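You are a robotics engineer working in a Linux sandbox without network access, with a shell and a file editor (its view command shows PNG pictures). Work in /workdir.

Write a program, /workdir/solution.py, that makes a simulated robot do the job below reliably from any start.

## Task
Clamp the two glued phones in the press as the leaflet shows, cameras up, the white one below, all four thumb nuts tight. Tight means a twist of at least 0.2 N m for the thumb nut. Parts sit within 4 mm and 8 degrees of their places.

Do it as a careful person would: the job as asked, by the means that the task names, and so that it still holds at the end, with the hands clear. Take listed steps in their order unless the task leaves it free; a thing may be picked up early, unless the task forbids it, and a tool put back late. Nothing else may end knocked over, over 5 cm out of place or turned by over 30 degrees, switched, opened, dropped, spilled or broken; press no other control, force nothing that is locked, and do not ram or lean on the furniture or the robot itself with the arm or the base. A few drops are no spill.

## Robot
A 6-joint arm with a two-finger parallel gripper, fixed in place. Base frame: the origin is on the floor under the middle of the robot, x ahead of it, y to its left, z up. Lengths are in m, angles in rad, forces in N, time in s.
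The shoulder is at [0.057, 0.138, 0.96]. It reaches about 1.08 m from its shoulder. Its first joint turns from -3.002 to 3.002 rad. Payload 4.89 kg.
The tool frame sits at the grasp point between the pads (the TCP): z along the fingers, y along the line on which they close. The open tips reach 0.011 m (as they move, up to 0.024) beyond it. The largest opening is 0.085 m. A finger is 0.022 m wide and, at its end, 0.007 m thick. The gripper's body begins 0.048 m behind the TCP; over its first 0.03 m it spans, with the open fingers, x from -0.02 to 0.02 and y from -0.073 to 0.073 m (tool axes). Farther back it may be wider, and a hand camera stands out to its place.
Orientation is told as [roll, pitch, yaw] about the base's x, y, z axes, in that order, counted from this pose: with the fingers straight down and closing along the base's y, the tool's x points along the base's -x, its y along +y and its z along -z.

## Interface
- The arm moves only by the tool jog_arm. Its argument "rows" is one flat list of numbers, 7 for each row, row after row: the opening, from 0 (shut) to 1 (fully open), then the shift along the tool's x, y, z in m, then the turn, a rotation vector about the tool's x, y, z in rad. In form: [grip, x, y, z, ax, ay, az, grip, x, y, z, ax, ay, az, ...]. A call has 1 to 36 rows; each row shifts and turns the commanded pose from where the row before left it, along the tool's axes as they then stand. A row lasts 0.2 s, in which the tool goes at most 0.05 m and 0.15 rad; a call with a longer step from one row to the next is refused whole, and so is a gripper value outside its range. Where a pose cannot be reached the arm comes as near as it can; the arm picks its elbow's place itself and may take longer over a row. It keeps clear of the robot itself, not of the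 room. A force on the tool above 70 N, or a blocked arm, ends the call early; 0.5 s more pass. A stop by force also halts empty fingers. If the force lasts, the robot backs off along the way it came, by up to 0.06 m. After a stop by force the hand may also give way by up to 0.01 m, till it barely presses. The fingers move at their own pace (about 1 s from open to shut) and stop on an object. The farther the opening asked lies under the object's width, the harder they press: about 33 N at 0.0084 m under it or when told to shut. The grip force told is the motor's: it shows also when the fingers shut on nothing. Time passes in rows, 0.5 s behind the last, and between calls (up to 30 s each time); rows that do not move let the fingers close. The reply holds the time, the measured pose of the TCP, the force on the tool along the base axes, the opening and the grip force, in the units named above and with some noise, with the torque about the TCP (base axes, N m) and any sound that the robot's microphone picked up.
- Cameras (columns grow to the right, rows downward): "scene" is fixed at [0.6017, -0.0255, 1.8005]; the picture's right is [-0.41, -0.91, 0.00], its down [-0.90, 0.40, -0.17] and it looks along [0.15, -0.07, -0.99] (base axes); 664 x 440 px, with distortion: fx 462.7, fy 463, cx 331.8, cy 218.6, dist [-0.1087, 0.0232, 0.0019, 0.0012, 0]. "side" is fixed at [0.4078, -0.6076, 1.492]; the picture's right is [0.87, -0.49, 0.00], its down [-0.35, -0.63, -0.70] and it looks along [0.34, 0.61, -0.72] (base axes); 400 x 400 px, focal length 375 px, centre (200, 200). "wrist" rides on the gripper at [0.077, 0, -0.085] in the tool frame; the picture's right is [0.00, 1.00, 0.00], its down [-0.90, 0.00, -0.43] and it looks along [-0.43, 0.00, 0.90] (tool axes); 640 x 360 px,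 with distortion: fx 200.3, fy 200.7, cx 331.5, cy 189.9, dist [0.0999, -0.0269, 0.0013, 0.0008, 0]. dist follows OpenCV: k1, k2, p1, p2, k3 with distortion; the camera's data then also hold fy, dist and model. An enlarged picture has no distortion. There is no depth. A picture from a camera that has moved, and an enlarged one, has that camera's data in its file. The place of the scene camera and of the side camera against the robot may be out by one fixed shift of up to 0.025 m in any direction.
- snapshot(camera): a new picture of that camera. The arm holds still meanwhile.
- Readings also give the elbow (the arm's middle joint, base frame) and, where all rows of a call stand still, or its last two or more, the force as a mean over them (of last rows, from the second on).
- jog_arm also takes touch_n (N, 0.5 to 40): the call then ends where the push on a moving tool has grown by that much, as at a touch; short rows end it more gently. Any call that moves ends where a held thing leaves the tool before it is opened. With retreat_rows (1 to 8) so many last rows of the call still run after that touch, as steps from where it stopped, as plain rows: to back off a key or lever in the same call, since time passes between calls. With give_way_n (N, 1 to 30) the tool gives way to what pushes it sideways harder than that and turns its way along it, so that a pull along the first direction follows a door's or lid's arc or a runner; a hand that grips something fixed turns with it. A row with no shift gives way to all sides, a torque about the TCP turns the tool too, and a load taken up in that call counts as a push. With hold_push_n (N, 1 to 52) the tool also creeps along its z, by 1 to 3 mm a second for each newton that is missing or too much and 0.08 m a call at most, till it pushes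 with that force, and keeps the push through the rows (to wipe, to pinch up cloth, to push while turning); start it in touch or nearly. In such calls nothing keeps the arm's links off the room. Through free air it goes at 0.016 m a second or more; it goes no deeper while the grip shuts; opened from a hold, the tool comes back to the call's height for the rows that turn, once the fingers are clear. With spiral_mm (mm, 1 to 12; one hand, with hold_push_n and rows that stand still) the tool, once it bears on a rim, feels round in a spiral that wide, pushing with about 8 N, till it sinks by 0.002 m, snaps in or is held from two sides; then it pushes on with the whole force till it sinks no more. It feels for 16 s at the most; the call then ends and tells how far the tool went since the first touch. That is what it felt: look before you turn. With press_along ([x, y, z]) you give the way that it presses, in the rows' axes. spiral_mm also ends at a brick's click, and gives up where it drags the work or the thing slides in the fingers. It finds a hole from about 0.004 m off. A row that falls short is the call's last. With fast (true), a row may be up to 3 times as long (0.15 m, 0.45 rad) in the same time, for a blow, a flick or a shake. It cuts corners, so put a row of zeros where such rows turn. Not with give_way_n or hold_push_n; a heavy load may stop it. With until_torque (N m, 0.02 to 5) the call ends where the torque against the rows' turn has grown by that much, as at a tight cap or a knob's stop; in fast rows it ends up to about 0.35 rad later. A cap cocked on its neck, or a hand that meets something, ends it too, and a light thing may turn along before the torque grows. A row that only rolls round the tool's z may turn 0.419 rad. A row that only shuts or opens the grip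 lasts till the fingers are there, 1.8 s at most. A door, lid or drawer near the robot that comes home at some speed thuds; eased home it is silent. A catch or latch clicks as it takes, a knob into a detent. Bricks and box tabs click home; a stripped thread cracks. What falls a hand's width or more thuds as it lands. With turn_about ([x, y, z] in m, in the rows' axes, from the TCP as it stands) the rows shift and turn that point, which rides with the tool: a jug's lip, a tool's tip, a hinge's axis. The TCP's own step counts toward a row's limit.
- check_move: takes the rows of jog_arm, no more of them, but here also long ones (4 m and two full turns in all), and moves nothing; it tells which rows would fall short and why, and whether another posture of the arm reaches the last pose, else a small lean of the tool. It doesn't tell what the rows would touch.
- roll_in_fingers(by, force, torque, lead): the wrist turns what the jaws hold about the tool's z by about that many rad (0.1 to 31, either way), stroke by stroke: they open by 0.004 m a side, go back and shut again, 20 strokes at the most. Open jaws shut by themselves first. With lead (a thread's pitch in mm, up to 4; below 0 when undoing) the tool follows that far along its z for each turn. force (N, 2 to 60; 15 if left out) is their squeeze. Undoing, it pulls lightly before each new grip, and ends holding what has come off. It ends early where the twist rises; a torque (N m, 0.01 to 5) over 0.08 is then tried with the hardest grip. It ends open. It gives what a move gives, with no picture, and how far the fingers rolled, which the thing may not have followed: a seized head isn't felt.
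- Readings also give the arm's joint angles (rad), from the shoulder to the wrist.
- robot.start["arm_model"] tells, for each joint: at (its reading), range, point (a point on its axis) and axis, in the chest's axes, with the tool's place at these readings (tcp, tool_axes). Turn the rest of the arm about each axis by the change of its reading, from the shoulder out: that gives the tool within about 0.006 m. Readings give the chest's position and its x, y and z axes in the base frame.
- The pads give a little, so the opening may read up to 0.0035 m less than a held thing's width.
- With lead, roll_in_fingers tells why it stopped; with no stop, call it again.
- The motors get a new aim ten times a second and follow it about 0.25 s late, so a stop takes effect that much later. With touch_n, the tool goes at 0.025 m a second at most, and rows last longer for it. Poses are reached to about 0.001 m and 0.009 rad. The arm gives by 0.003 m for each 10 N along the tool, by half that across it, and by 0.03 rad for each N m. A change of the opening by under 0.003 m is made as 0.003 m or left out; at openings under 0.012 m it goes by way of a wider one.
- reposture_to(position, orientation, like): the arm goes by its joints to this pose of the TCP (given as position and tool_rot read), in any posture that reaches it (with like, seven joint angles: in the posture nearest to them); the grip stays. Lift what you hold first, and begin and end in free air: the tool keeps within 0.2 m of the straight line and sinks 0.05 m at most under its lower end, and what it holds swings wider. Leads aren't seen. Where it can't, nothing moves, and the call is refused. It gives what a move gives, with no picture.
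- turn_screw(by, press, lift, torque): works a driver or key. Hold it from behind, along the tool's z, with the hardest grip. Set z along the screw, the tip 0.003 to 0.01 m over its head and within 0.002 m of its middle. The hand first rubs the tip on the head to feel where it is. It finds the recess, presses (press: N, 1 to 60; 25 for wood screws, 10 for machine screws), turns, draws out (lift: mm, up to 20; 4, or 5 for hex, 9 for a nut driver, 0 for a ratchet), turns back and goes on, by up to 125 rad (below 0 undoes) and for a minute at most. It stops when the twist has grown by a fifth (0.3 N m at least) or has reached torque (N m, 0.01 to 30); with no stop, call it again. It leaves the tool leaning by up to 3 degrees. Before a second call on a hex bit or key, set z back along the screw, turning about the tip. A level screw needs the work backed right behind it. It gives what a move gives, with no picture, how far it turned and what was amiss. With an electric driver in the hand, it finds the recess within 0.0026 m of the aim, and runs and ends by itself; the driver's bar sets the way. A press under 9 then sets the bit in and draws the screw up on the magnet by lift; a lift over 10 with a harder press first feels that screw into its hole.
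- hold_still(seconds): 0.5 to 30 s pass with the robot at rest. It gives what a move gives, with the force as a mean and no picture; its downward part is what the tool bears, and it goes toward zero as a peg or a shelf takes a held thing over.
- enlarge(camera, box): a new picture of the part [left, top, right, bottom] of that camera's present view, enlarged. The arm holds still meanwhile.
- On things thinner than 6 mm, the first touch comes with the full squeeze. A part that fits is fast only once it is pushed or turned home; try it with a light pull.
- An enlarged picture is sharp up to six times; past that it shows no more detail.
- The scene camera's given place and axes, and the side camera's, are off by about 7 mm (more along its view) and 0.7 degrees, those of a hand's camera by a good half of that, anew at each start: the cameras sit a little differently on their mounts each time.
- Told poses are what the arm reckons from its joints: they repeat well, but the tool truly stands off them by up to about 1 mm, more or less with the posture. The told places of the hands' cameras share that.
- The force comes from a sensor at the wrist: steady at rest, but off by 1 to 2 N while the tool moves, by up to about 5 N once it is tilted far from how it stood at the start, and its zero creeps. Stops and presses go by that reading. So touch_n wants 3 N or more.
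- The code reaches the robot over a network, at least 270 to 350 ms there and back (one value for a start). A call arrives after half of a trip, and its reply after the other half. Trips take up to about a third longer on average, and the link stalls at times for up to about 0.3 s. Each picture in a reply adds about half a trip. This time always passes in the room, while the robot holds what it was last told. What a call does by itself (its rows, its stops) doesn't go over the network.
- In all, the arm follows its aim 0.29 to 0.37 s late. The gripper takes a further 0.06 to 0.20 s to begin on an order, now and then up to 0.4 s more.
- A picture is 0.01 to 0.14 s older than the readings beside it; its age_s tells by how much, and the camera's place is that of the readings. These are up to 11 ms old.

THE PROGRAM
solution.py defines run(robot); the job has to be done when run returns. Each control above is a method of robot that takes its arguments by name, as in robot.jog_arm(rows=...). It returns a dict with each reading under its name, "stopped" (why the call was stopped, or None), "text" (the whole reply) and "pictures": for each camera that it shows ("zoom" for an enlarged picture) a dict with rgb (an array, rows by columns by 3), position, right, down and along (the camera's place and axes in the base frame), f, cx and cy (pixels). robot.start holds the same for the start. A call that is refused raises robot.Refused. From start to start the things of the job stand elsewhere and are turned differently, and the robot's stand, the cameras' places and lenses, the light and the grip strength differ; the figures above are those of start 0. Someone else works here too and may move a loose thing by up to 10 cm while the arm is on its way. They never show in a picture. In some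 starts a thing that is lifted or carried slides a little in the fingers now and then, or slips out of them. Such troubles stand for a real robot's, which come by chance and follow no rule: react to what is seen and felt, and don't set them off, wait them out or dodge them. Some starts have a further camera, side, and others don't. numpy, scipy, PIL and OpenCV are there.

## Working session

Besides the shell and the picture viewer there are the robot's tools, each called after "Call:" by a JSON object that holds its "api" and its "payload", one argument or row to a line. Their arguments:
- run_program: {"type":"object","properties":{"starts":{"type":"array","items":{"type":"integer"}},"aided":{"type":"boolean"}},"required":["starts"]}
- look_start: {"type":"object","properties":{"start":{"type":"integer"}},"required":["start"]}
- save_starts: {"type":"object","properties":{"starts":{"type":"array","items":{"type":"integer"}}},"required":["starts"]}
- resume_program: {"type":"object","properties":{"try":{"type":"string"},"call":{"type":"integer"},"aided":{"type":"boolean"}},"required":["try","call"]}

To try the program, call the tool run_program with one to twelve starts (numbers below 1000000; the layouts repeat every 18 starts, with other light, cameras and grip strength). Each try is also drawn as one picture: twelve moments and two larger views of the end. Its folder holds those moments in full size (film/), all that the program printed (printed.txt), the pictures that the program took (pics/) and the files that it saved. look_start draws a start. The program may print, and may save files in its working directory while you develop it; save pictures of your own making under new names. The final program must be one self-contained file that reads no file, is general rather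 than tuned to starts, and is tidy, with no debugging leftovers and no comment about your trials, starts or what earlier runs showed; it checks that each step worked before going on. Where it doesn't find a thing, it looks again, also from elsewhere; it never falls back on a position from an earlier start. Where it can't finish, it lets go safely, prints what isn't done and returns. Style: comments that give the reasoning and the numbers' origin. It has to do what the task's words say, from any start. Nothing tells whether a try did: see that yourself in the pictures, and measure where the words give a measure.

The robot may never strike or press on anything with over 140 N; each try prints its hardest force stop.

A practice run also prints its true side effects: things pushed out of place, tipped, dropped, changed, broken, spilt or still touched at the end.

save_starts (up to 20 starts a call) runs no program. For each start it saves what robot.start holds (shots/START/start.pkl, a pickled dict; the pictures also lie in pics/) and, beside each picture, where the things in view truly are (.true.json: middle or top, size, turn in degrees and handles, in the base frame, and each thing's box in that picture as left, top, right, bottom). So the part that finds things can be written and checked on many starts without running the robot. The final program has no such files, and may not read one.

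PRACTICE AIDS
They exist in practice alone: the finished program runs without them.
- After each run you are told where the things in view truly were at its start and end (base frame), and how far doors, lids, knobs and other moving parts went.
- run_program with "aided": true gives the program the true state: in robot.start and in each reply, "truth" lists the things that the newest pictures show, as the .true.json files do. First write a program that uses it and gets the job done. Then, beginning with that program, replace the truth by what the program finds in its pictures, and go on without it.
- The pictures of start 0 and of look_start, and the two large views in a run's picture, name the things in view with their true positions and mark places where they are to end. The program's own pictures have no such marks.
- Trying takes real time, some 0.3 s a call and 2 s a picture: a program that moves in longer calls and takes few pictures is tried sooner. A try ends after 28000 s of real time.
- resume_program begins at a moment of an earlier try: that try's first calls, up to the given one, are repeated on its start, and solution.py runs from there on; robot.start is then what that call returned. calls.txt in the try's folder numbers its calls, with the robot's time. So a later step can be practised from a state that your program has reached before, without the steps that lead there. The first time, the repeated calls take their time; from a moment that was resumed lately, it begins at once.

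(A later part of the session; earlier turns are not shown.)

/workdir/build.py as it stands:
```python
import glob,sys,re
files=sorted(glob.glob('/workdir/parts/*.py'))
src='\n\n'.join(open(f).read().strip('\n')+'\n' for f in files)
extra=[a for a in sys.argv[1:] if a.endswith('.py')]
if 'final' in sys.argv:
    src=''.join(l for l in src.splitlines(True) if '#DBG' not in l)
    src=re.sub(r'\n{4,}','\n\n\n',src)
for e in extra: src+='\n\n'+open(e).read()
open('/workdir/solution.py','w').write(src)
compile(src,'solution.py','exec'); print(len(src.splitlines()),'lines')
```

```bash
cd /workdir && cat parts/30_finding.py
```

```text
# ---------------------------------------------------------------- finding parts

# Each camera is balanced so that the blue mat has this colour. Then the ranges of
# ln(red / green), ln(green / blue) and the mean ln(level) below tell the parts apart.
MAT_COLOUR = np.array([60, 84, 113])
TINTS = {
    "blue": ((-0.6, -0.16), (-0.6, -0.13), (3.5, 5.4)),
    "grey": ((-0.12, 0.12), (-0.12, 0.14), (4.15, 6.5)),
    "white": ((-0.07, 0.06), (-0.07, 0.09), (5.0, 6.5)),
    "dark": ((-0.17, 0.12), (-0.17, 0.14), (1.0, 4.15)),
    "red": ((0.55, 1.5), (0.0, 0.8), (3.3, 5.4)),
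    "green": ((-1.3, -0.28), (0.1, 0.7), (3.5, 5.4)),
    "brass": ((0.07, 0.45), (0.42, 2.5), (3.2, 5.7)),
}


def likeness(rgb, tint, slack=0.0):
    """How well colours match a tint, from 0 to 1; `slack` widens its ranges."""
    log = np.log(rgb + 6.0)
    values = (log[..., 0] - log[..., 1], log[..., 1] - log[..., 2], log.mean(-1))
    like = 1.0
    for value, (low, high), blur in zip(values, TINTS[tint], (0.06, 0.08, 0.2)):
        like = like * np.clip(np.minimum(value - low, high - value) / blur + 0.5 + slack, 0, 1)
    return like


def largest_patch(mask):
    count, labels = cv2.connectedComponents(mask.astype(np.uint8))
    return labels == 1 + np.argmax(np.bincount(labels.ravel(), minlength=count + 1)[1:])


def mat_pixels(view):
    mat = largest_patch(likeness(view.soft, "blue") > 0.5)
    return mat if mat.mean() > 0.01 else None


def tint_share(view, kind, frame):
    """The share of a part's face that has the part's tint in a view."""
    middle = kind.body.mean(0)
    shrink = np.resize([0.8, 0.55], (len(kind.body), 1))
    uv = view.project(apply(frame, middle + (kind.body - middle) * shrink))
    uv = uv[view.sees(uv)]
    return float(likeness(view.sample(uv), kind.tint, 0.7).mean()) if len(uv) > 10 else 0.0


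def tint_map(views, tint, centre, half, cell):
    """A level square seen from above: its points, and their likeness to a tint."""
    ticks = np.arange(-half, half, cell)
    x, y = np.meshgrid(ticks, ticks)
    points = np.stack([x, y, np.zeros_like(x)], -1) + centre
    total, count = np.zeros_like(x), np.zeros_like(x)
    for view in views:
        uv = view.project(points).clip(-10, 1e4).astype(np.float32)
        seen = view.sees(uv)
        total += seen * likeness(cv2.remap(view.soft, uv, None, cv2.INTER_LINEAR), tint)
        count += seen
    return points, (total / np.maximum(count, 1)).astype(np.float32)


def patches(views, kind, centre, half):
    """Resting poses at which a patch of a part's tint has the part's outline, the best first."""
    cell = 1.5 * MM if kind.size[1] < 0.04 else 2.5 * MM
    points, like = tint_map(views, kind.tint, centre + kind.middle, half, cell)
    yaws = np.arange(0, np.pi, np.pi if kind.round else 6 * DEG)
    radius = int(np.linalg.norm(kind.body[:, :2], axis=1).max() / cell) + 6
    scores = []
    for yaw in yaws:
        outline = apply(flat(0, 0, 0, yaw), kind.body)[:, :2] / cell + radius
        outside = np.ones((2 * radius + 1,) * 2, np.uint8)
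        cv2.fillConvexPoly(outside, cv2.convexHull(np.rint(outline).astype(np.int32)), 0)
        gap = cv2.distanceTransform(outside, cv2.DIST_L2, 3)
        inside, band = gap == 0, (gap > 1.5) & (gap < 4.5)
        scores.append(cv2.filter2D(like, -1, inside / inside.sum() - band / band.sum()))
    score, best = np.max(scores, 0), np.argmax(scores, 0)
    found = []
    while score.max() > 0.4 and len(found) < 24:
        row, column = np.unravel_index(np.argmax(score), score.shape)
        frame = flat(*points[row, column, :2], centre[2], yaws[best[row, column]])
        found.append((float(score[row, column]), frame))
        # No second part can have its middle within half a width of this one.
        outline = (apply(frame, kind.body) - points[0, 0])[:, :2] / cell
        outline = cv2.convexHull(np.rint(outline).astype(np.int32))
        cv2.fillConvexPoly(score, outline, 0)
        cv2.polylines(score, [outline], True, 0, int(0.8 * kind.size[1] / cell))
        score[row, column] = 0
    return found


def refine(view, kind, frame, leeway, depth=1 * MM):
    """Fit a resting part that may be `leeway` off. Gives its pose and a score up to 1."""
    grain = max(1 * MM, 1 / view.scale(frame[:3, 3]), leeway / 10)
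    ranges = {name: (-leeway, leeway, grain) for name in "xy"}
    if kind.size[0] > 0.1:
        # Shifted along its length, a long part still fits its two long edges.
        ranges["x"] = (-3 * leeway, 3 * leeway, 1.5 * grain)
    if not kind.round:
        ranges["yaw"] = (-6 * DEG, 6 * DEG, 1.5 * DEG)
    frame, share = fit([view], kind, frame, [leeway, leeway, depth, 0, 0, 0.1 * (not kind.round)],
                       frame, grid(**ranges), grain)
    return frame, share * min(1.0, 0.25 + 1.5 * tint_share(view, kind, frame))


def find(views, kind, centre, half, depth=2 * MM):
    """All resting parts of a kind within `half` of a point of the bench, as (score, pose).

    Real parts score 0.45 and more; the leaflet's drawings and other look-alikes stay
    near 0.3.
    """
    found = []
    for match, frame in patches(views, kind, centre, half):
        frame, score = refine(best_view(views, frame), kind, frame, 6 * MM, depth)
        found.append((match * score, frame))
    return sorted((pair for pair in found if pair[0] > 0.3), key=lambda pair: -pair[0])


def blots(views, kind, centre, half):
    """Points of the bench with much of a part's tint round them, the plainest first."""
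    cell = 2 * MM
    points, like = tint_map(views, kind.tint, centre + kind.middle / 2, half, cell)
    like = cv2.blur(like, (int(0.7 * kind.size[1] / cell) + 1,) * 2)
    while like.max() > 0.35:
        row, column = np.unravel_index(np.argmax(like), like.shape)
        cv2.circle(like, (int(column), int(row)), int(0.1 / cell), 0, -1)
        yield points[row, column]


def lens_end(view, frame):
    """How much darker a phone is at its lens than at the opposite corner (a log ratio)."""
    patch = ring(4 * MM, 0, in_mm(9, 4))
    here, there = (view.colour(frame, patch + PHONE_LENS * [side, side, 1]) for side in (1, -1))
    if here is None or there is None or view.facing(frame) < 1:
        return 0.0
    return float(np.log((there[1] + 6) / (here[1] + 6)))


def best_view(views, frame):
    return max(views, key=lambda view: view.margin(frame[:3, 3]))


def mat_corners(views, press):
    """The mat's lowest and highest x and y in the press's frame."""
    points, like = tint_map(views, "blue", press[:3, 3], 0.45, 3 * MM)
    local = apply(inverse(press), points[largest_patch(like > 0.5)])
    return np.percentile(local[:, :2], (0.3, 99.7), axis=0)


def adjust(press, sights, depth):
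    """The press's place and the hand camera's mounting error that suit all views of it."""
    edges = [Edges(view, BASE, frame, 2 / view.scale(frame[:3, 3]), 240) for view, frame in sights]

    def misses(x):
        frame, mount = press @ flat(*x[:4]), nudge(x[4:])
        return np.concatenate([edge.misses(frame, edge.view.told @ mount) for edge in edges])

    x = np.zeros(10)
    spread = np.array([0.01, 0.01, depth, 0.1, 0.005, 0.005, 0.005, 0.01, 0.01, 0.01])
    for width in in_mm(3, 0.8, 0.3):
        x = solve(misses, spread, x, width)
    log("adjust median miss %.2f dz %.1f" % (np.median(np.abs(misses(x))) / MM, x[2] / MM))  #DBG
    return press @ flat(*x[:4]), nudge(x[4:])


# ---------------------------------------------------------------- finding a part that lies anyhow

SEARCH_HALF = 140 * MM               # a thing may have been moved by 10 cm
UNDECIDED = 0.35                     # the likeness of what is hidden, or is a known part


class Space:
    """The space over a spot of the bench, with each cell's likeness to a part's tint.

    A cell inside the part has that tint from all sides; a cell beside it only from some.
    """

    def __init__(self, views, kind, spot, known, solids, mat):
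        self.level, self.solids = spot[2], solids
        self.cell = 2 * MM if kind.round else 3 * MM
        self.corner = spot - [SEARCH_HALF + 20 * MM, SEARCH_HALF + 20 * MM, 2 * self.cell]
        extent = np.r_[2 * (spot - self.corner)[:2], 110 * MM + kind.size.max() / 2]
        self.shape = (extent / self.cell).astype(int)
        self.points = self.corner + self.cell * np.indices(self.shape).reshape(3, -1).T
        self.like = np.mean([self.seen_in(view, kind, known, mat) for view in views], 0)
        # Nothing can lie inside the bench, the press or another part.
        likely = np.flatnonzero(self.like > 0.2)
        for solid in solids:
            self.like[likely[clearances(self.points[likely], [solid])[0] < -1 * MM]] = 0
        self.like[self.points[:, 2] < self.level - 1 * MM] = -0.5

    def seen_in(self, view, kind, known, mat):
        # A phone that lies on its back shows its dark screen; the white one is grey in shade.
        tints = [kind.tint] + ["dark"] * (kind in PHONES) + ["grey"] * (kind is WHITE)
        like = 0.0
        for tint in tints:
            # Off the mat, the room itself is grey and dark.
            explained = np.full_like(view.clear, tint != kind.tint)
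            view.paint(explained, mat, 0)
            for part in sorted(known, key=lambda part: part.kind.round):     # from the bottom up
                alike = part.kind.tint == tint or {part.kind.tint, tint} == {"white", "grey"}
                view.paint(explained, part.cloud(1.5 * MM * alike), int(alike))
            like = np.maximum(like, np.minimum(likeness(view.soft, tint, 0.4),
                                               np.where(explained, UNDECIDED, 1)))
        like[view.clear == 0] = UNDECIDED
        uv = view.project(self.points).clip(-10, 1e4).reshape(-1, self.shape[2], 2)
        return cv2.remap(np.float32(like), np.float32(uv), None, cv2.INTER_LINEAR,
                         borderValue=UNDECIDED).ravel()

    def mean_over(self, points, places, axes):
        """The mean likeness at a part's points, for many poses of it."""
        placed = points @ axes.transpose(0, 2, 1) + places[:, None]
        cells = np.rint((placed - self.corner) / self.cell).astype(int)
        return self.like[np.ravel_multi_index(cells.T, self.shape, "clip")].mean(0)

    def likely_poses(self, kind):
        """The poses at which the part fills the tinted cells best, by many small climbs."""
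        model = Part(kind, pose(-kind.middle))
        (frame, size), *_ = model.solids()
        around, sides = filling(size, 2 * self.cell)
        inside, beside = model.cloud(-1 * MM), apply(frame, around[sides])

        def score(places, axes):
            return self.mean_over(inside, places, axes) - 0.4 * self.mean_over(beside, places, axes)

        chance = np.random.default_rng(0)
        weight = self.like.clip(0).astype(float) ** 8 + 1e-12
        places = self.points[chance.choice(len(weight), 4000, p=weight / weight.sum())]
        axes = Rotation.from_quat(chance.normal(size=(len(places), 4))).as_matrix()
        scores = score(places, axes)
        for count, stride in ((600, 1.0), (300, 0.5), (150, 0.25), (100, 0.1)):
            best = np.argsort(-scores)[:count]
            places, axes, scores = places[best], axes[best], scores[best]
            for _ in range(40):
                # Steps are scaled by the part's own extent along each of its axes.
                step = chance.normal(size=(2, count, 3)) * stride * chance.random((2, count, 1))
                shift = step[0] * (kind.size / 5 + 4 * MM)
                new_places = places + np.einsum("nij,nj->ni", axes, shift)
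                new_axes = axes @ turn(0.5 * step[1])
                new_scores = score(new_places, new_axes)
                better = new_scores > scores
                places[better], axes[better] = new_places[better], new_axes[better]
                scores[better] = new_scores[better]
        chosen = []
        for i in np.argsort(-scores):
            if all(np.linalg.norm(places[i] - places[j]) > 8 * MM
                   or abs(axes[i][:, 2] @ axes[j][:, 2]) < np.cos(20 * DEG) for j in chosen):
                chosen.append(i)
        return [pose(places[i], axes[i]) @ model.frame for i in chosen[:5]]

    def likeness_of(self, part):
        return self.mean_over(part.cloud(-1 * MM), np.zeros((1, 3)), np.eye(3)[None])[0]


def stances(kind, rough, level):
    """The level and plumb poses near a rough one: at its height, and down on the bench."""
    x, y, z = apply(rough, kind.middle)
    attitudes = [(yaw_of(rough), 0)] + [(yaw_of(rough), np.pi)] * (kind in (NUT, PLATE))
    if kind is NUT:
        attitudes += [(yaw, np.pi / 2) for yaw in np.arange(8) * 45 * DEG]
    elif kind.round:
        attitudes += [(np.arctan2(rough[0, 2], -rough[1, 2]), np.pi / 2)]
    for yaw, roll in attitudes:
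        frame = flat(x, y, z, yaw) @ pose(axes=turn([roll, 0, 0])) @ pose(-kind.middle)
        height = Part(kind, frame).outline()[:, 2].min() - level
        if height > 6 * MM:
            yield frame, False
        if height < 20 * MM:
            yield raised(frame, -height), True


def plausibility(part, level, solids, askew):
    """Could a part lie so? Not inside things, not afloat, and askew only if propped up."""
    gaps = clearances(part.cloud(), solids).min(0)
    height = part.outline()[:, 2].min() - level
    propped = gaps.min() < 5 * MM
    steady = (0.9 if propped else 0.7) if askew else 1.0 if propped or height < 2.5 * MM else 0.7
    # Holes are not modelled, so a quarter of a part on a stud counts as inside it.
    return steady * (1 - 0.8 * (gaps < -1.5 * MM).mean()) * (height > -2.5 * MM)


def make_out(views, space, kind, seats):
    """The part of a kind that the views show best, on one of the seats or not, and its score."""
    def weigh(frame, lift, tilt, seated=False):
        for grain in in_mm(2.5, 1):
            pivot = frame @ pose(kind.middle) if tilt else pose(apply(frame, kind.middle))
            spread = [0.01, 0.01, lift, tilt, tilt, 0.3 * (not kind.round or not tilt)]
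            frame, share = fit(views, kind, frame, spread, pivot, grain=grain)
        part = Part(kind, frame, strayed=True)
        score = share * min(1.0, space.likeness_of(part) / 0.6)
        if not seated:
            score *= plausibility(part, space.level, space.solids, tilt)
        # The plate hangs from its knob, so it will hardly have landed on that.
        found.append((score * (0.9 if kind is PLATE and frame[2, 2] < 0 else 1.0), part))
        log("   hypothesis %.2f like %.2f share %.2f lean %.0f" % (found[-1][0], space.likeness_of(part), share, lean_of(frame) / DEG), lift, tilt, seated, np.round(part.middle() / MM))  #DBG
        return frame

    found = []
    for rough in space.likely_poses(kind):
        if kind in (NUT, PLATE):
            weigh(kind.turned_over(rough), 0.01, 0.3)
        # Shadows draw a free fit askew by up to 8 degrees, so level poses get their own try.
        for frame, on_bench in stances(kind, weigh(rough, 0.01, 0.3), space.level):
            weigh(frame, 0.01 * (not on_bench), 0)
    for seat in seats:
        weigh(seat, 0, 0, seated=True)
    score, part = max(found, key=lambda pair: pair[0])
    if kind.reversible and part.frame[2, 2] < 0:
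        part.frame = kind.turned_over(part.frame)
    if kind.round and np.sin(lean_of(part.frame)) > 0.01:
        # Its turn about its own axis is free: let its x be level.
        part.frame = part.frame @ flat(0, 0, 0, np.arctan2(-part.frame[2, 0], part.frame[2, 1]))
    if kind in PHONES:
        # Its top is the face that shows a lens; if the upper face has none, it is the screen.
        upward = part.frame if part.frame[2, 2] > 0 else kind.turned_over(part.frame)
        ends = [lens_end(view, upward) for view in views if view.facing(upward) > 0]
        part.frame = upward if abs(sum(ends)) > 0.25 * len(ends) else kind.turned_over(upward)
        for view in views:
            part.note_lens(view)
        log("   lens", np.round(ends, 2))  #DBG
    return score, part
```

```bash
cd /workdir && python3 build.py
```

```text
2153 lines
```

Call:
{"api": "run_program", "payload": {
  "starts": [66,67,68,69,70,71,72,73,74,75,76,77]
}}

```text
start 66: the program ran to its end; ended at 1133 s after 592 calls; force stops 0; side effects: none; picture: runs/025_start66/film.png
truly, at the start (base frame, m): silicone pad middle [0.611, 0.253, 0.734], turned 115.0 degrees; glued phone middle [0.581, -0.206, 0.735], turned -84.0 degrees; silicone pad middle [0.979, 0.219, 0.734], turned -21.0 degrees; glued phone middle [0.667, -0.304, 0.735], turned -93.0 degrees; silicone pad middle [0.736, 0.201, 0.734], turned 79.0 degrees; press plate middle [0.787, -0.305, 0.746], turned -104.0 degrees; stop pin middle [0.845, 0.145, 0.761], turned -90.0 degrees; stop pin middle [0.845, 0.105, 0.761], turned -90.0 degrees; buffer sleeve middle [0.591, -0.084, 0.737], turned -85.0 degrees; buffer sleeve middle [0.645, -0.104, 0.737], turned -56.0 degrees; buffer sleeve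 middle [0.592, 0.041, 0.737], turned -25.0 degrees; buffer sleeve middle [0.837, -0.14, 0.737], turned 165.0 degrees; thumb nut middle [0.651, 0.131, 0.737], turned 3.0 degrees; thumb nut middle [0.785, 0.094, 0.737], turned 74.0 degrees; thumb nut middle [0.69, 0.063, 0.737], turned 29.0 degrees; thumb nut middle [0.522, -0.343, 0.737], turned 44.0 degrees
truly, at the end (base frame, m): silicone pad middle [0.74, -0.08, 0.751], turned 90.0 degrees; glued phone middle [0.74, -0.08, 0.76], turned -90.0 degrees; silicone pad middle [0.74, -0.08, 0.787], turned -91.0 degrees; glued phone middle [0.74, -0.082, 0.778], turned -91.0 degrees; silicone pad middle [0.74, -0.079, 0.769], turned 90.0 degrees; press plate middle [0.74, -0.08, 0.807], turned -91.0 degrees; stop pin middle [0.74, -0.151, 0.763], turned -89.0 degrees; stop pin middle [0.74, -0.01, 0.763], turned -90.0 degrees; buffer sleeve middle [0.706, -0.031, 0.806], turned -82.0 degrees; buffer sleeve middle [0.773, -0.033, 0.806], turned -46.0 degrees; buffer sleeve middle [0.773, -0.128, 0.806], turned -36.0 degrees; buffer sleeve middle [0.706, -0.128, 0.806], turned 144.0 degrees; thumb nut middle [0.706, -0.032, 0.82], turned 18.0 degrees; thumb nut middle [0.706, -0.128, 0.82], turned 119.0 degrees; thumb nut middle [0.773, -0.032, 0.82], turned -80.0 degrees; thumb nut middle [0.773, -0.128, 0.82], turned -86.0 degrees
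The phones are clamped and all four nuts are tight.
real 2293 sim 1133

start 67: the program ran to its end; ended at 1653 s after 796 calls; force stops 0; side effects: none; picture: runs/025_start67/film.png
truly, at the start (base frame, m): silicone pad middle [0.58, 0.175, 0.734], turned -92.0 degrees; glued phone middle [0.576, -0.148, 0.735], turned -102.0 degrees; silicone pad middle [0.677, 0.171, 0.734], turned -91.0 degrees; glued phone middle [0.685, -0.243, 0.735], turned -85.0 degrees; silicone pad middle [0.764, 0.175, 0.734], turned -88.0 degrees; press plate middle [0.808, -0.263, 0.746], turned -84.0 degrees; stop pin middle [0.845, 0.195, 0.761], turned -90.0 degrees; stop pin middle [0.845, 0.155, 0.761], turned -90.0 degrees; buffer sleeve middle [0.904, 0.274, 0.737], turned -127.0 degrees; buffer sleeve middle [0.734, 0.291, 0.737], turned -9.0 degrees; buffer sleeve middle [0.643, -0.045, 0.737], turned -63.0 degrees; buffer sleeve middle [0.853, 0.105, 0.737], turned -19.0 degrees; thumb nut middle [0.514, 0.155, 0.737], turned 162.0 degrees; thumb nut middle [0.572, -0.016, 0.737], turned -11.0 degrees; thumb nut middle [0.642, 0.007, 0.737], turned 87.0 degrees; thumb nut middle [0.833, 0.05, 0.737], turned -165.0 degrees
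truly, at the end (base frame, m): silicone pad middle [0.74, -0.029, 0.752], turned -90.0 degrees; glued phone middle [0.74, -0.028, 0.76], turned -90.0 degrees; silicone pad middle [0.741, -0.029, 0.769], turned -91.0 degrees; glued phone middle [0.74, -0.03, 0.778], turned -90.0 degrees; silicone pad middle [0.74, -0.029, 0.787], turned -90.0 degrees; press plate middle [0.741, -0.029, 0.806], turned -90.0 degrees; stop pin middle [0.74, -0.1, 0.763], turned -52.0 degrees; stop pin middle [0.74, 0.041, 0.763], turned -90.0 degrees; buffer sleeve middle [0.707, -0.077, 0.805], turned -164.0 degrees; buffer sleeve middle [0.707, 0.019, 0.806], turned -33.0 degrees; buffer sleeve middle [0.774, -0.077, 0.805], turned -66.0 degrees; buffer sleeve middle [0.773, 0.018, 0.805], turned -26.0 degrees; thumb nut middle [0.773, -0.078, 0.82], turned -153.0 degrees; thumb nut middle [0.707, 0.018, 0.82], turned -65.0 degrees; thumb nut middle [0.774, 0.018, 0.82], turned 78.0 degrees; thumb nut middle [0.706, -0.078, 0.82], turned 71.0 degrees
The phones are clamped and all four nuts are tight.
real 2872 sim 1652

start 68: the program ran to its end; ended at 1224 s after 592 calls; force stops 0; side effects: none; picture: runs/025_start68/film.png
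truly, at the start (base frame, m): silicone pad middle [0.692, 0.066, 0.734], turned -95.0 degrees; glued phone middle [0.662, -0.303, 0.735], turned 126.0 degrees; silicone pad middle [0.82, 0.052, 0.734], turned -91.0 degrees; glued phone middle [0.768, -0.321, 0.735], turned -89.0 degrees; silicone pad middle [0.907, 0.214, 0.734], turned -169.0 degrees; press plate middle [0.874, -0.376, 0.746], turned -85.0 degrees; stop pin middle [0.945, 0.095, 0.761], turned -90.0 degrees; stop pin middle [0.945, 0.055, 0.761], turned -90.0 degrees; buffer sleeve middle [0.933, -0.141, 0.737], turned 60.0 degrees; buffer sleeve middle [0.614, -0.037, 0.737], turned 114.0 degrees; buffer sleeve middle [0.777, 0.192, 0.737], turned 24.0 degrees; buffer sleeve middle [0.966, -0.429, 0.737], turned 106.0 degrees; thumb nut middle [0.693, -0.066, 0.737], turned -81.0 degrees; thumb nut middle [0.739, -0.19, 0.737], turned -133.0 degrees; thumb nut middle [0.689, -0.125, 0.737], turned -125.0 degrees; thumb nut middle [0.685, -0.182, 0.737], turned 113.0 degrees
truly, at the end (base frame, m): silicone pad middle [0.842, -0.13, 0.751], turned -90.0 degrees; glued phone middle [0.841, -0.129, 0.76], turned -91.0 degrees; silicone pad middle [0.841, -0.128, 0.769], turned -90.0 degrees; glued phone middle [0.841, -0.13, 0.778], turned -91.0 degrees; silicone pad middle [0.841, -0.129, 0.786], turned 90.0 degrees; press plate middle [0.841, -0.129, 0.806], turned -91.0 degrees; stop pin middle [0.841, -0.2, 0.763], turned -90.0 degrees; stop pin middle [0.841, -0.059, 0.763], turned -90.0 degrees; buffer sleeve middle [0.874, -0.081, 0.805], turned 56.0 degrees; buffer sleeve middle [0.874, -0.177, 0.805], turned 98.0 degrees; buffer sleeve middle [0.808, -0.081, 0.805], turned 0.0 degrees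; buffer sleeve middle [0.807, -0.177, 0.806], turned 154.0 degrees; thumb nut middle [0.874, -0.178, 0.82], turned -47.0 degrees; thumb nut middle [0.807, -0.178, 0.82], turned -40.0 degrees; thumb nut middle [0.808, -0.082, 0.82], turned 34.0 degrees; thumb nut middle [0.875, -0.082, 0.82], turned 93.0 degrees
The phones are clamped and all four nuts are tight.
real 2304 sim 1224

start 69: the program ran to its end; ended at 1108 s after 551 calls; force stops 0; side effects: none; picture: runs/025_start69/film.png
truly, at the start (base frame, m): silicone pad middle [0.585, 0.254, 0.734], turned -92.0 degrees; glued phone middle [0.559, -0.207, 0.735], turned -83.0 degrees; silicone pad middle [0.668, 0.22, 0.734], turned -88.0 degrees; glued phone middle [0.642, -0.213, 0.735], turned -93.0 degrees; silicone pad middle [0.762, 0.247, 0.734], turned -74.0 degrees; press plate middle [0.787, -0.17, 0.746], turned -104.0 degrees; stop pin middle [0.845, 0.245, 0.761], turned -90.0 degrees; stop pin middle [0.845, 0.205, 0.761], turned -90.0 degrees; buffer sleeve middle [0.581, 0.155, 0.737], turned 109.0 degrees; buffer sleeve middle [0.712, -0.293, 0.737], turned -103.0 degrees; buffer sleeve middle [0.512, 0.284, 0.737], turned 73.0 degrees; buffer sleeve middle [0.788, 0.142, 0.737], turned -161.0 degrees; thumb nut middle [0.549, 0.03, 0.737], turned 163.0 degrees; thumb nut middle [0.569, -0.073, 0.737], turned -99.0 degrees; thumb nut middle [0.614, 0.108, 0.737], turned -98.0 degrees; thumb nut middle [0.518, -0.087, 0.737], turned 2.0 degrees
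truly, at the end (base frame, m): silicone pad middle [0.738, 0.022, 0.752], turned -90.0 degrees; glued phone middle [0.739, 0.021, 0.76], turned -91.0 degrees; silicone pad middle [0.739, 0.021, 0.769], turned -91.0 degrees; glued phone middle [0.739, 0.02, 0.778], turned -91.0 degrees; silicone pad middle [0.74, 0.022, 0.787], turned -91.0 degrees; press plate middle [0.74, 0.022, 0.807], turned -91.0 degrees; stop pin middle [0.739, -0.049, 0.763], turned -90.0 degrees; stop pin middle [0.74, 0.091, 0.763], turned -89.0 degrees; buffer sleeve middle [0.706, 0.069, 0.806], turned 88.0 degrees; buffer sleeve middle [0.773, 0.069, 0.805], turned -76.0 degrees; buffer sleeve middle [0.773, -0.027, 0.805], turned 33.0 degrees; buffer sleeve middle [0.706, -0.026, 0.806], turned 151.0 degrees; thumb nut middle [0.706, 0.069, 0.82], turned -43.0 degrees; thumb nut middle [0.773, 0.068, 0.82], turned -152.0 degrees; thumb nut middle [0.706, -0.027, 0.82], turned 37.0 degrees; thumb nut middle [0.773, -0.028, 0.82], turned 169.0 degrees
The phones are clamped and all four nuts are tight.
real 2035 sim 1108

start 70: the program ran to its end; ended at 1169 s after 566 calls; force stops 0; side effects: none; picture: runs/025_start70/film.png
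truly, at the start (base frame, m): silicone pad middle [0.619, 0.184, 0.734], turned -90.0 degrees; glued phone middle [0.631, -0.368, 0.735], turned -107.0 degrees; silicone pad middle [0.669, 0.029, 0.734], turned 91.0 degrees; glued phone middle [0.728, -0.359, 0.735], turned -86.0 degrees; silicone pad middle [0.963, 0.195, 0.734], turned 94.0 degrees; press plate middle [0.83, -0.383, 0.746], turned -91.0 degrees; stop pin middle [0.895, 0.095, 0.761], turned -90.0 degrees; stop pin middle [0.895, 0.055, 0.761], turned -90.0 degrees; buffer sleeve middle [0.603, 0.074, 0.737], turned -42.0 degrees; buffer sleeve middle [0.677, -0.23, 0.737], turned -118.0 degrees; buffer sleeve middle [0.669, -0.068, 0.737], turned 116.0 degrees; buffer sleeve middle [0.631, -0.069, 0.737], turned -94.0 degrees; thumb nut middle [0.889, -0.116, 0.737], turned 104.0 degrees; thumb nut middle [0.7, -0.133, 0.737], turned -111.0 degrees; thumb nut middle [0.691, -0.186, 0.737], turned -174.0 degrees; thumb nut middle [0.62, -0.169, 0.737], turned 117.0 degrees
truly, at the end (base frame, m): silicone pad middle [0.788, -0.13, 0.751], turned -90.0 degrees; glued phone middle [0.788, -0.131, 0.76], turned -90.0 degrees; silicone pad middle [0.789, -0.13, 0.769], turned 91.0 degrees; glued phone middle [0.789, -0.13, 0.778], turned -89.0 degrees; silicone pad middle [0.789, -0.128, 0.787], turned 90.0 degrees; press plate middle [0.789, -0.129, 0.807], turned -90.0 degrees; stop pin middle [0.789, -0.201, 0.763], turned -90.0 degrees; stop pin middle [0.789, -0.059, 0.763], turned -90.0 degrees; buffer sleeve middle [0.822, -0.178, 0.805], turned -64.0 degrees; buffer sleeve middle [0.755, -0.177, 0.806], turned -111.0 degrees; buffer sleeve middle [0.822, -0.081, 0.805], turned 109.0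 degrees; buffer sleeve middle [0.755, -0.081, 0.806], turned -87.0 degrees; thumb nut middle [0.755, -0.178, 0.82], turned 37.0 degrees; thumb nut middle [0.755, -0.082, 0.82], turned 36.0 degrees; thumb nut middle [0.822, -0.082, 0.82], turned 122.0 degrees; thumb nut middle [0.822, -0.178, 0.82], turned -102.0 degrees
The phones are clamped and all four nuts are tight.
real 2272 sim 1168

start 71: the program ran to its end; ended at 1210 s after 592 calls; force stops 0; side effects: none; picture: runs/025_start71/film.png
truly, at the start (base frame, m): silicone pad middle [0.638, 0.242, 0.734], turned -85.0 degrees; glued phone middle [0.634, -0.232, 0.735], turned -77.0 degrees; silicone pad middle [0.731, 0.227, 0.734], turned 102.0 degrees; glued phone middle [0.733, -0.167, 0.735], turned -83.0 degrees; silicone pad middle [0.831, 0.206, 0.734], turned -89.0 degrees; press plate middle [0.861, -0.217, 0.746], turned -119.0 degrees; stop pin middle [0.895, 0.245, 0.761], turned -90.0 degrees; stop pin middle [0.895, 0.205, 0.761], turned -90.0 degrees; buffer sleeve middle [0.909, 0.08, 0.737], turned 144.0 degrees; buffer sleeve middle [0.593, -0.072, 0.737], turned 118.0 degrees; buffer sleeve middle [0.599, 0.125, 0.737], turned -165.0 degrees; buffer sleeve middle [0.87, -0.089, 0.737], turned -82.0 degrees; thumb nut middle [0.676, 0.04, 0.737], turned -109.0 degrees; thumb nut middle [0.672, 0.122, 0.737], turned 110.0 degrees; thumb nut middle [0.563, 0.295, 0.737], turned 38.0 degrees; thumb nut middle [0.669, -0.065, 0.737], turned -175.0 degrees
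truly, at the end (base frame, m): silicone pad middle [0.788, 0.023, 0.752], turned -90.0 degrees; glued phone middle [0.789, 0.021, 0.76], turned -91.0 degrees; silicone pad middle [0.79, 0.021, 0.769], turned 90.0 degrees; glued phone middle [0.79, 0.021, 0.778], turned -91.0 degrees; silicone pad middle [0.79, 0.021, 0.787], turned -91.0 degrees; press plate middle [0.79, 0.021, 0.807], turned -90.0 degrees; stop pin middle [0.789, -0.049, 0.763], turned -90.0 degrees; stop pin middle [0.789, 0.092, 0.763], turned -91.0 degrees; buffer sleeve middle [0.756, -0.026, 0.806], turned 129.0 degrees; buffer sleeve middle [0.823, -0.026, 0.805], turned 123.0 degrees; buffer sleeve middle [0.756, 0.07, 0.806], turned -169.0 degrees; buffer sleeve middle [0.823, 0.07, 0.805], turned -74.0 degrees; thumb nut middle [0.823, 0.069, 0.82], turned -125.0 degrees; thumb nut middle [0.756, -0.027, 0.82], turned -103.0 degrees; thumb nut middle [0.823, -0.027, 0.82], turned -19.0 degrees; thumb nut middle [0.756, 0.069, 0.82], turned -144.0 degrees
The phones are clamped and all four nuts are tight.
real 2229 sim 1210

start 72: the program ran to its end; ended at 1105 s after 557 calls; force stops 0; side effects: none; picture: runs/025_start72/film.png
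truly, at the start (base frame, m): silicone pad middle [0.687, 0.253, 0.734], turned 86.0 degrees; glued phone middle [0.688, -0.105, 0.735], turned 82.0 degrees; silicone pad middle [0.792, 0.147, 0.734], turned -90.0 degrees; glued phone middle [0.746, -0.265, 0.735], turned -107.0 degrees; silicone pad middle [0.893, 0.293, 0.734], turned 10.0 degrees; press plate middle [0.94, -0.259, 0.746], turned -59.0 degrees; stop pin middle [0.945, 0.195, 0.761], turned -90.0 degrees; stop pin middle [0.945, 0.155, 0.761], turned -90.0 degrees; buffer sleeve middle [1.078, 0.204, 0.737], turned 178.0 degrees; buffer sleeve middle [0.623, -0.309, 0.737], turned -13.0 degrees; buffer sleeve middle [0.913, 0.099, 0.737], turned -9.0 degrees; buffer sleeve middle [0.712, 0.008, 0.737], turned -59.0 degrees; thumb nut middle [0.643, 0.057, 0.737], turned -98.0 degrees; thumb nut middle [0.625, 0.0, 0.737], turned 107.0 degrees; thumb nut middle [0.925, -0.038, 0.737], turned 130.0 degrees; thumb nut middle [0.661, -0.242, 0.737], turned -171.0 degrees
truly, at the end (base frame, m): silicone pad middle [0.842, -0.032, 0.752], turned 90.0 degrees; glued phone middle [0.841, -0.03, 0.76], turned -91.0 degrees; silicone pad middle [0.841, -0.029, 0.769], turned -91.0 degrees; glued phone middle [0.841, -0.03, 0.778], turned -91.0 degrees; silicone pad middle [0.841, -0.03, 0.786], turned -91.0 degrees; press plate middle [0.841, -0.03, 0.806], turned -91.0 degrees; stop pin middle [0.841, -0.101, 0.763], turned -90.0 degrees; stop pin middle [0.841, 0.04, 0.763], turned -91.0 degrees; buffer sleeve middle [0.806, -0.078, 0.806], turned 169.0 degrees; buffer sleeve middle [0.873, -0.079, 0.806], turned 14.0 degrees; buffer sleeve middle [0.874, 0.018, 0.805], turned -26.0 degrees;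 buffer sleeve middle [0.807, 0.018, 0.805], turned -63.0 degrees; thumb nut middle [0.807, 0.018, 0.82], turned 31.0 degrees; thumb nut middle [0.874, -0.079, 0.82], turned -76.0 degrees; thumb nut middle [0.807, -0.078, 0.82], turned -163.0 degrees; thumb nut middle [0.874, 0.017, 0.82], turned -163.0 degrees
The phones are clamped and all four nuts are tight.
real 2315 sim 1105

start 73: the program ran to its end; ended at 1409 s after 710 calls; force stops 0; side effects: none; picture: runs/025_start73/film.png
truly, at the start (base frame, m): silicone pad middle [0.611, 0.192, 0.734], turned 180.0 degrees; glued phone middle [0.624, -0.224, 0.735], turned -94.0 degrees; silicone pad middle [0.727, 0.151, 0.734], turned -93.0 degrees; glued phone middle [0.72, -0.251, 0.735], turned 97.0 degrees; silicone pad middle [0.737, 0.325, 0.734], turned -172.0 degrees; press plate middle [0.851, -0.264, 0.746], turned -69.0 degrees; stop pin middle [0.895, 0.195, 0.761], turned -90.0 degrees; stop pin middle [0.895, 0.155, 0.761], turned -90.0 degrees; buffer sleeve middle [0.822, 0.132, 0.737], turned 92.0 degrees; buffer sleeve middle [0.582, -0.072, 0.737], turned -141.0 degrees; buffer sleeve middle [0.864, 0.099, 0.737], turned 16.0 degrees; buffer sleeve middle [0.644, 0.122, 0.737], turned 96.0 degrees; thumb nut middle [0.652, -0.009, 0.737], turned 46.0 degrees; thumb nut middle [0.581, 0.27, 0.737], turned 10.0 degrees; thumb nut middle [0.583, 0.066, 0.737], turned -137.0 degrees; thumb nut middle [0.686, -0.115, 0.737], turned -90.0 degrees
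truly, at the end (base frame, m): silicone pad middle [0.791, -0.028, 0.752], turned 90.0 degrees; glued phone middle [0.792, -0.029, 0.76], turned -90.0 degrees; silicone pad middle [0.792, -0.028, 0.769], turned -90.0 degrees; glued phone middle [0.792, -0.03, 0.778], turned -89.0 degrees; silicone pad middle [0.792, -0.028, 0.787], turned 90.0 degrees; press plate middle [0.791, -0.029, 0.806], turned -90.0 degrees; stop pin middle [0.791, -0.099, 0.763], turned -89.0 degrees; stop pin middle [0.791, 0.041, 0.763], turned -90.0 degrees; buffer sleeve middle [0.824, 0.019, 0.805], turned 76.0 degrees; buffer sleeve middle [0.825, -0.077, 0.805], turned -135.0 degrees; buffer sleeve middle [0.758, -0.077, 0.805], turned -10.0 degrees; buffer sleeve middle [0.757, 0.019, 0.806], turned 71.0 degrees; thumb nut middle [0.824, 0.019, 0.82], turned 51.0 degrees; thumb nut middle [0.758, -0.078, 0.82], turned 149.0 degrees; thumb nut middle [0.825, -0.077, 0.82], turned -131.0 degrees; thumb nut middle [0.757, 0.018, 0.82], turned -118.0 degrees
The phones are clamped and all four nuts are tight.
real 2626 sim 1409

start 74: the program ran to its end; ended at 1156 s after 565 calls; force stops 0; side effects: none; picture: runs/025_start74/film.png
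truly, at the start (base frame, m): silicone pad middle [0.585, 0.188, 0.734], turned -96.0 degrees; glued phone middle [0.586, -0.179, 0.735], turned -91.0 degrees; silicone pad middle [0.677, 0.196, 0.734], turned -86.0 degrees; glued phone middle [0.674, -0.182, 0.735], turned -101.0 degrees; silicone pad middle [0.733, 0.395, 0.734], turned 0.0 degrees; press plate middle [0.797, -0.226, 0.746], turned -112.0 degrees; stop pin middle [0.845, 0.245, 0.761], turned -90.0 degrees; stop pin middle [0.845, 0.205, 0.761], turned -90.0 degrees; buffer sleeve middle [0.764, 0.225, 0.737], turned -153.0 degrees; buffer sleeve middle [0.748, 0.172, 0.737], turned 53.0 degrees; buffer sleeve middle [0.525, 0.059, 0.737], turned -28.0 degrees; buffer sleeve middle [0.643, 0.06, 0.737], turned -16.0 degrees; thumb nut middle [0.618, -0.013, 0.737], turned 86.0 degrees; thumb nut middle [0.55, -0.049, 0.737], turned -31.0 degrees; thumb nut middle [0.517, -0.116, 0.737], turned 130.0 degrees; thumb nut middle [0.845, -0.076, 0.737], turned -109.0 degrees
truly, at the end (base frame, m): silicone pad middle [0.74, 0.022, 0.752], turned -90.0 degrees; glued phone middle [0.74, 0.022, 0.76], turned -90.0 degrees; silicone pad middle [0.741, 0.022, 0.769], turned -90.0 degrees; glued phone middle [0.741, 0.02, 0.778], turned -90.0 degrees; silicone pad middle [0.74, 0.023, 0.787], turned -90.0 degrees; press plate middle [0.74, 0.021, 0.807], turned -90.0 degrees; stop pin middle [0.739, -0.049, 0.763], turned -90.0 degrees; stop pin middle [0.74, 0.091, 0.763], turned -90.0 degrees; buffer sleeve middle [0.706, -0.026, 0.805], turned -176.0 degrees; buffer sleeve middle [0.774, 0.068, 0.806], turned 38.0 degrees; buffer sleeve middle [0.773, -0.027, 0.805], turned -28.0 degrees; buffer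 sleeve middle [0.707, 0.069, 0.806], turned -27.0 degrees; thumb nut middle [0.773, 0.069, 0.82], turned 78.0 degrees; thumb nut middle [0.706, 0.069, 0.82], turned -178.0 degrees; thumb nut middle [0.773, -0.027, 0.82], turned 99.0 degrees; thumb nut middle [0.706, -0.027, 0.82], turned -69.0 degrees
The phones are clamped and all four nuts are tight.
real 2161 sim 1156

start 75: the program ran to its end; ended at 1217 s after 578 calls; force stops 0; side effects: none; picture: runs/025_start75/film.png
truly, at the start (base frame, m): silicone pad middle [0.62, 0.109, 0.734], turned -77.0 degrees; glued phone middle [0.615, -0.415, 0.735], turned -97.0 degrees; silicone pad middle [0.712, 0.037, 0.734], turned -85.0 degrees; glued phone middle [0.718, -0.393, 0.735], turned -84.0 degrees; silicone pad middle [0.916, 0.161, 0.734], turned -9.0 degrees; press plate middle [0.848, -0.423, 0.746], turned 29.0 degrees; stop pin middle [0.895, 0.045, 0.761], turned -90.0 degrees; stop pin middle [0.895, 0.005, 0.761], turned -90.0 degrees; buffer sleeve middle [0.563, -0.319, 0.737], turned -37.0 degrees; buffer sleeve middle [0.693, -0.068, 0.737], turned -88.0 degrees; buffer sleeve middle [0.824, 0.034, 0.737], turned 28.0 degrees; buffer sleeve middle [0.918, -0.3, 0.737], turned 7.0 degrees; thumb nut middle [0.641, -0.002, 0.737], turned -97.0 degrees; thumb nut middle [0.687, -0.17, 0.737], turned -154.0 degrees; thumb nut middle [0.587, -0.176, 0.737], turned -78.0 degrees; thumb nut middle [0.677, -0.278, 0.737], turned 117.0 degrees
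truly, at the end (base frame, m): silicone pad middle [0.79, -0.18, 0.752], turned -90.0 degrees; glued phone middle [0.79, -0.18, 0.76], turned -91.0 degrees; silicone pad middle [0.791, -0.179, 0.769], turned -91.0 degrees; glued phone middle [0.79, -0.179, 0.778], turned -90.0 degrees; silicone pad middle [0.79, -0.181, 0.787], turned -91.0 degrees; press plate middle [0.789, -0.18, 0.807], turned 89.0 degrees; stop pin middle [0.79, -0.25, 0.763], turned -91.0 degrees; stop pin middle [0.79, -0.11, 0.763], turned -79.0 degrees; buffer sleeve middle [0.823, -0.227, 0.806], turned -20.0 degrees; buffer sleeve middle [0.757, -0.131, 0.806], turned -103.0 degrees; buffer sleeve middle [0.823, -0.132, 0.805], turned 20.0 degrees; buffer sleeve middle [0.756, -0.227, 0.806], turned 3.0 degrees; thumb nut middle [0.757, -0.132, 0.82], turned -87.0 degrees; thumb nut middle [0.824, -0.132, 0.82], turned -171.0 degrees; thumb nut middle [0.823, -0.228, 0.82], turned 24.0 degrees; thumb nut middle [0.756, -0.228, 0.82], turned -88.0 degrees
The phones are clamped and all four nuts are tight.
real 2423 sim 1217

start 76: the program ran to its end; ended at 1105 s after 555 calls; force stops 0; side effects: none; picture: runs/025_start76/film.png
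truly, at the start (base frame, m): silicone pad middle [0.494, -0.423, 0.734], turned 116.0 degrees; glued phone middle [0.231, -0.626, 0.735], turned -131.0 degrees; silicone pad middle [0.61, -0.331, 0.734], turned -108.0 degrees; glued phone middle [0.311, -0.693, 0.735], turned -141.0 degrees; silicone pad middle [0.686, -0.485, 0.734], turned -140.0 degrees; press plate middle [0.35, -0.808, 0.746], turned -123.0 degrees; stop pin middle [0.735, -0.53, 0.761], turned -135.0 degrees; stop pin middle [0.707, -0.559, 0.761], turned -135.0 degrees; buffer sleeve middle [0.395, -0.6, 0.737], turned 58.0 degrees; buffer sleeve middle [0.339, -0.457, 0.737], turned -126.0 degrees; buffer sleeve middle [0.398, -0.886, 0.737], turned -2.0 degrees; buffer sleeve middle [0.134, -0.684, 0.737], turned -60.0 degrees; thumb nut middle [0.596, -0.465, 0.737], turned 150.0 degrees; thumb nut middle [0.377, -0.538, 0.737], turned -100.0 degrees; thumb nut middle [0.519, -0.756, 0.737], turned 104.0 degrees; thumb nut middle [0.406, -0.487, 0.737], turned -23.0 degrees
truly, at the end (base frame, m): silicone pad middle [0.503, -0.615, 0.751], turned 45.0 degrees; glued phone middle [0.503, -0.615, 0.76], turned -136.0 degrees; silicone pad middle [0.503, -0.615, 0.769], turned -136.0 degrees; glued phone middle [0.503, -0.614, 0.778], turned -135.0 degrees; silicone pad middle [0.503, -0.615, 0.787], turned -135.0 degrees; press plate middle [0.503, -0.615, 0.806], turned -136.0 degrees; stop pin middle [0.453, -0.665, 0.763], turned -145.0 degrees; stop pin middle [0.553, -0.566, 0.763], turned -135.0 degrees; buffer sleeve middle [0.56, -0.604, 0.805], turned 71.0 degrees; buffer sleeve middle [0.492, -0.672, 0.805], turned -123.0 degrees; buffer sleeve middle [0.445, -0.625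, 0.805], turned 30.0 degrees; buffer sleeve middle [0.513, -0.557, 0.805], turned -26.0 degrees; thumb nut middle [0.56, -0.605, 0.82], turned 111.0 degrees; thumb nut middle [0.513, -0.558, 0.82], turned 85.0 degrees; thumb nut middle [0.445, -0.625, 0.82], turned 153.0 degrees; thumb nut middle [0.492, -0.673, 0.82], turned 81.0 degrees
The phones are clamped and all four nuts are tight.
real 2185 sim 1104

start 77: the program ran to its end; ended at 1163 s after 588 calls; force stops 0; side effects: none; picture: runs/025_start77/film.png
truly, at the start (base frame, m): silicone pad middle [0.612, 0.097, 0.734], turned -108.0 degrees; glued phone middle [0.599, -0.304, 0.735], turned -65.0 degrees; silicone pad middle [0.722, 0.076, 0.734], turned -84.0 degrees; glued phone middle [0.705, -0.337, 0.735], turned -89.0 degrees; silicone pad middle [0.831, 0.1, 0.734], turned -90.0 degrees; press plate middle [0.848, -0.34, 0.746], turned -98.0 degrees; stop pin middle [0.895, 0.095, 0.761], turned -90.0 degrees; stop pin middle [0.895, 0.055, 0.761], turned -90.0 degrees; buffer sleeve middle [0.755, 0.219, 0.737], turned -90.0 degrees; buffer sleeve middle [0.888, -0.161, 0.737], turned -121.0 degrees; buffer sleeve middle [0.67, -0.176, 0.737], turned -10.0 degrees; buffer sleeve middle [0.694, -0.223, 0.737], turned 11.0 degrees; thumb nut middle [0.699, -0.136, 0.737], turned -88.0 degrees; thumb nut middle [0.647, -0.062, 0.737], turned -124.0 degrees; thumb nut middle [0.587, -0.142, 0.737], turned 40.0 degrees; thumb nut middle [0.901, -0.218, 0.737], turned 28.0 degrees
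truly, at the end (base frame, m): silicone pad middle [0.79, -0.13, 0.751], turned -90.0 degrees; glued phone middle [0.79, -0.129, 0.76], turned -90.0 degrees; silicone pad middle [0.791, -0.129, 0.769], turned -90.0 degrees; glued phone middle [0.791, -0.128, 0.778], turned -90.0 degrees; silicone pad middle [0.791, -0.129, 0.786], turned -91.0 degrees; press plate middle [0.79, -0.129, 0.806], turned -90.0 degrees; stop pin middle [0.79, -0.199, 0.763], turned -133.0 degrees; stop pin middle [0.79, -0.059, 0.763], turned -90.0 degrees; buffer sleeve middle [0.824, -0.081, 0.805], turned -111.0 degrees; buffer sleeve middle [0.756, -0.177, 0.806], turned -101.0 degrees; buffer sleeve middle [0.824, -0.177, 0.805], turned -4.0 degrees; buffer sleeve middle [0.757, -0.081, 0.805], turned 19.0 degrees; thumb nut middle [0.824, -0.082, 0.82], turned -138.0 degrees; thumb nut middle [0.757, -0.082, 0.82], turned 24.0 degrees; thumb nut middle [0.824, -0.178, 0.82], turned 67.0 degrees; thumb nut middle [0.757, -0.178, 0.82], turned 95.0 degrees
The phones are clamped and all four nuts are tight.
real 2264 sim 1163
```

```bash
cd /workdir
for s in 66 67 68 69 70 71 72 73 74 75 76 77; do echo "== $s  grip $(grep -m1 'tighten: idle' runs/025_start$s/log.txt | awk '{print $6}')"; grep -E " tight |tighten st|CRACK" runs/025_start$s/log.txt | sed 's/\[.*//' | awk '{n=NF-2; m=0; for(i=3;i<=NF;i++){split($i,a,"/"); if(a[1]+0>m)m=a[1]+0}; s=""; for(i=(NF-4>3?NF-4:3);i<=NF;i++)s=s" "$i; printf "  n=%d max=%d:%s", n, m, s; if(NR%2==0)print ""}'; done
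```

```text
== 66  grip 42.2
  n=25 max=55: 38/13 32/13 44/13 55/15 42/25  n=23 max=49: 41/13 38/13 42/13 49/15 47/25
  n=25 max=58: -9/15 38/8 41/13 58/13 55/20  n=23 max=54: 41/13 49/13 28/13 54/13 47/20
  n=5 max=67: 17/27 0/20 -2/13 67/13 49/25  n=11 max=56: 36/13 44/13 52/13 56/15 36/25
  n=6 max=56: 7/25 -15/15 24/8 56/15 38/25  n=8 max=49: 34/13 47/13 47/13 49/15 40/25
== 67  grip 39.3
  n=22 max=57: 12/24 -9/16 47/13 57/19 37/29  n=16 max=56: 14/8 14/8 15/8 42/8 56/19
  n=22 max=71: 17/8 12/8 18/8 71/13 53/24  n=23 max=56: 21/16 19/16 56/19 45/24 29/29
  n=2 max=60: 60/16 47/24  n=3 max=60: -2/16 46/8 60/19
  n=3 max=43: 42/13 43/19 42/29  n=2 max=65: 65/16 45/24
== 68  grip 30.4
  n=19 max=43: 10/8 17/8 16/8 43/16 30/24  n=14 max=40: 14/8 11/8 15/8 40/16 32/24
  n=20 max=41: 14/8 21/8 24/8 41/16 28/24  n=18 max=48: 18/8 17/8 18/8 48/16 34/24
  n=6 max=48: 8/28 -2/20 6/12 48/16 36/24  n=7 max=51: 15/28 1/24 0/8 51/12 39/20
  n=7 max=38: 3/28 -5/20 17/8 38/16 30/24  n=5 max=45: 7/28 0/20 4/12 45/16 36/24
== 69  grip 42.2
  n=15 max=55: 11/8 15/8 16/8 55/12 52/20  n=21 max=54: 22/28 6/24 -12/16 42/8 54/20
  n=18 max=57: 20/8 22/8 17/8 57/16 48/24  n=28 max=72: 18/28 1/20 1/12 72/12 53/24
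  n=3 max=62: 62/12 57/20 43/28  n=2 max=66: 66/16 48/24
  n=4 max=57: 9/24 -5/20 28/8 57/20  n=2 max=60: 60/16 40/24
== 70  grip 32.7
  n=20 max=51: 22/28 14/24 4/16 32/9 51/20  n=14 max=47: 12/9 10/9 28/9 47/16 36/24
  n=21 max=42: 23/13 27/13 28/13 42/20 35/24  n=20 max=52: 12/28 0/20 13/13 52/16 39/24
  n=2 max=45: 45/24 30/28  n=7 max=60: 16/28 6/20 1/13 60/13 45/24
  n=2 max=41: 41/24 30/28  n=7 max=56: 13/24 1/20 20/9 56/16 38/24
== 71  grip 24.6
  n=23 max=43: 2/17 13/8 9/8 43/17 30/24  n=23 max=46: 21/8 22/8 19/8 46/17 30/24
  n=20 max=57: 15/8 9/8 22/8 57/12 35/24  n=15 max=40: 18/8 18/8 18/8 15/8 40/20
  n=4 max=43: 1/17 43/12 34/20 26/29  n=4 max=41: -6/17 41/12 34/20 27/29
  n=7 max=47: 17/29 6/24 0/12 47/12 35/24  n=2 max=37: 31/8 37/20
== 72  grip 43.8
  n=12 max=61: 15/8 15/8 21/8 61/16 44/24  n=10 max=51: -8/24 -12/12 51/12 42/20 31/28
  n=25 max=52: -4/24 -17/12 52/12 50/20 37/28  n=23 max=66: 25/8 26/8 29/8 66/16 49/24
  n=6 max=64: -1/24 -1/12 64/12 48/20 37/28  n=3 max=61: 21/8 61/16 47/24
  n=4 max=55: 5/24 -15/20 21/8 55/20  n=4 max=54: -17/12 54/12 33/20 38/28
== 73  grip 32.9
  n=19 max=48: 22/26 14/23 2/16 33/8 48/19  n=12 max=59: 20/12 19/12 59/12 46/19 38/26
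  n=26 max=56: 13/8 17/8 19/8 56/16 39/23  n=23 max=53: 26/12 24/12 18/12 53/12 45/19
  n=6 max=49: 20/26 12/23 1/16 37/8 49/19  n=5 max=49: 9/23 0/19 28/8 49/16 37/23
  n=7 max=46: 6/23 -13/16 46/12 38/19 32/26  n=4 max=46: -7/19 6/8 46/16 31/23
== 74  grip 22.8
  n=12 max=44: 15/9 15/9 12/9 44/13 35/20  n=21 max=39: 10/9 14/9 17/9 39/13 27/20
  n=17 max=41: 11/13 18/13 18/13 41/15 29/24  n=23 max=31: 20/13 25/13 31/13 19/13 31/20
  n=6 max=34: 11/28 3/20 19/13 34/15 30/24  n=2 max=33: 33/15 30/24
  n=4 max=30: -2/20 10/13 30/15 18/24  n=4 max=40: 1/24 3/13 40/15 17/24
== 75  grip 41.4
  n=20 max=53: 8/8 10/8 10/8 52/11 53/21  n=25 max=66: 15/8 15/8 25/8 66/17 42/24
  n=24 max=72: 13/27 0/21 -1/11 72/11 46/24  n=17 max=70: 13/8 14/8 14/8 70/11 50/24
  n=8 max=66: 6/24 1/11 66/11 57/21 43/27  n=6 max=63: 5/24 3/11 63/11 54/21 41/27
  n=4 max=57: 7/24 -11/17 43/8 57/21  n=4 max=65: -2/21 4/11 65/17 50/24
== 76  grip 36.0
  n=13 max=61: 14/29 1/19 13/12 61/17 43/24  n=14 max=52: 8/7 14/7 12/7 52/17 38/24
  n=23 max=63: 11/7 29/7 21/12 63/12 42/24  n=22 max=57: 18/7 16/7 17/7 57/17 40/24
  n=7 max=56: 8/24 -4/12 56/12 48/19 38/29  n=8 max=60: 11/24 3/12 60/12 50/19 28/29
  n=4 max=47: -10/17 47/12 43/19 34/29  n=3 max=49: 49/12 46/19 39/29
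== 77  grip 41.3
  n=15 max=54: 15/8 17/8 17/8 11/8 54/20  n=16 max=61: 11/13 11/13 61/13 50/20 41/27
  n=21 max=57: 17/8 12/8 15/8 57/15 39/25  n=24 max=63: 16/8 17/8 11/8 39/8 63/20
  n=2 max=61: 41/8 61/20  n=3 max=69: 69/13 55/20 42/27
  n=2 max=55: 55/25 38/27  n=5 max=79: 16/27 1/20 9/13 79/15 52/25
```

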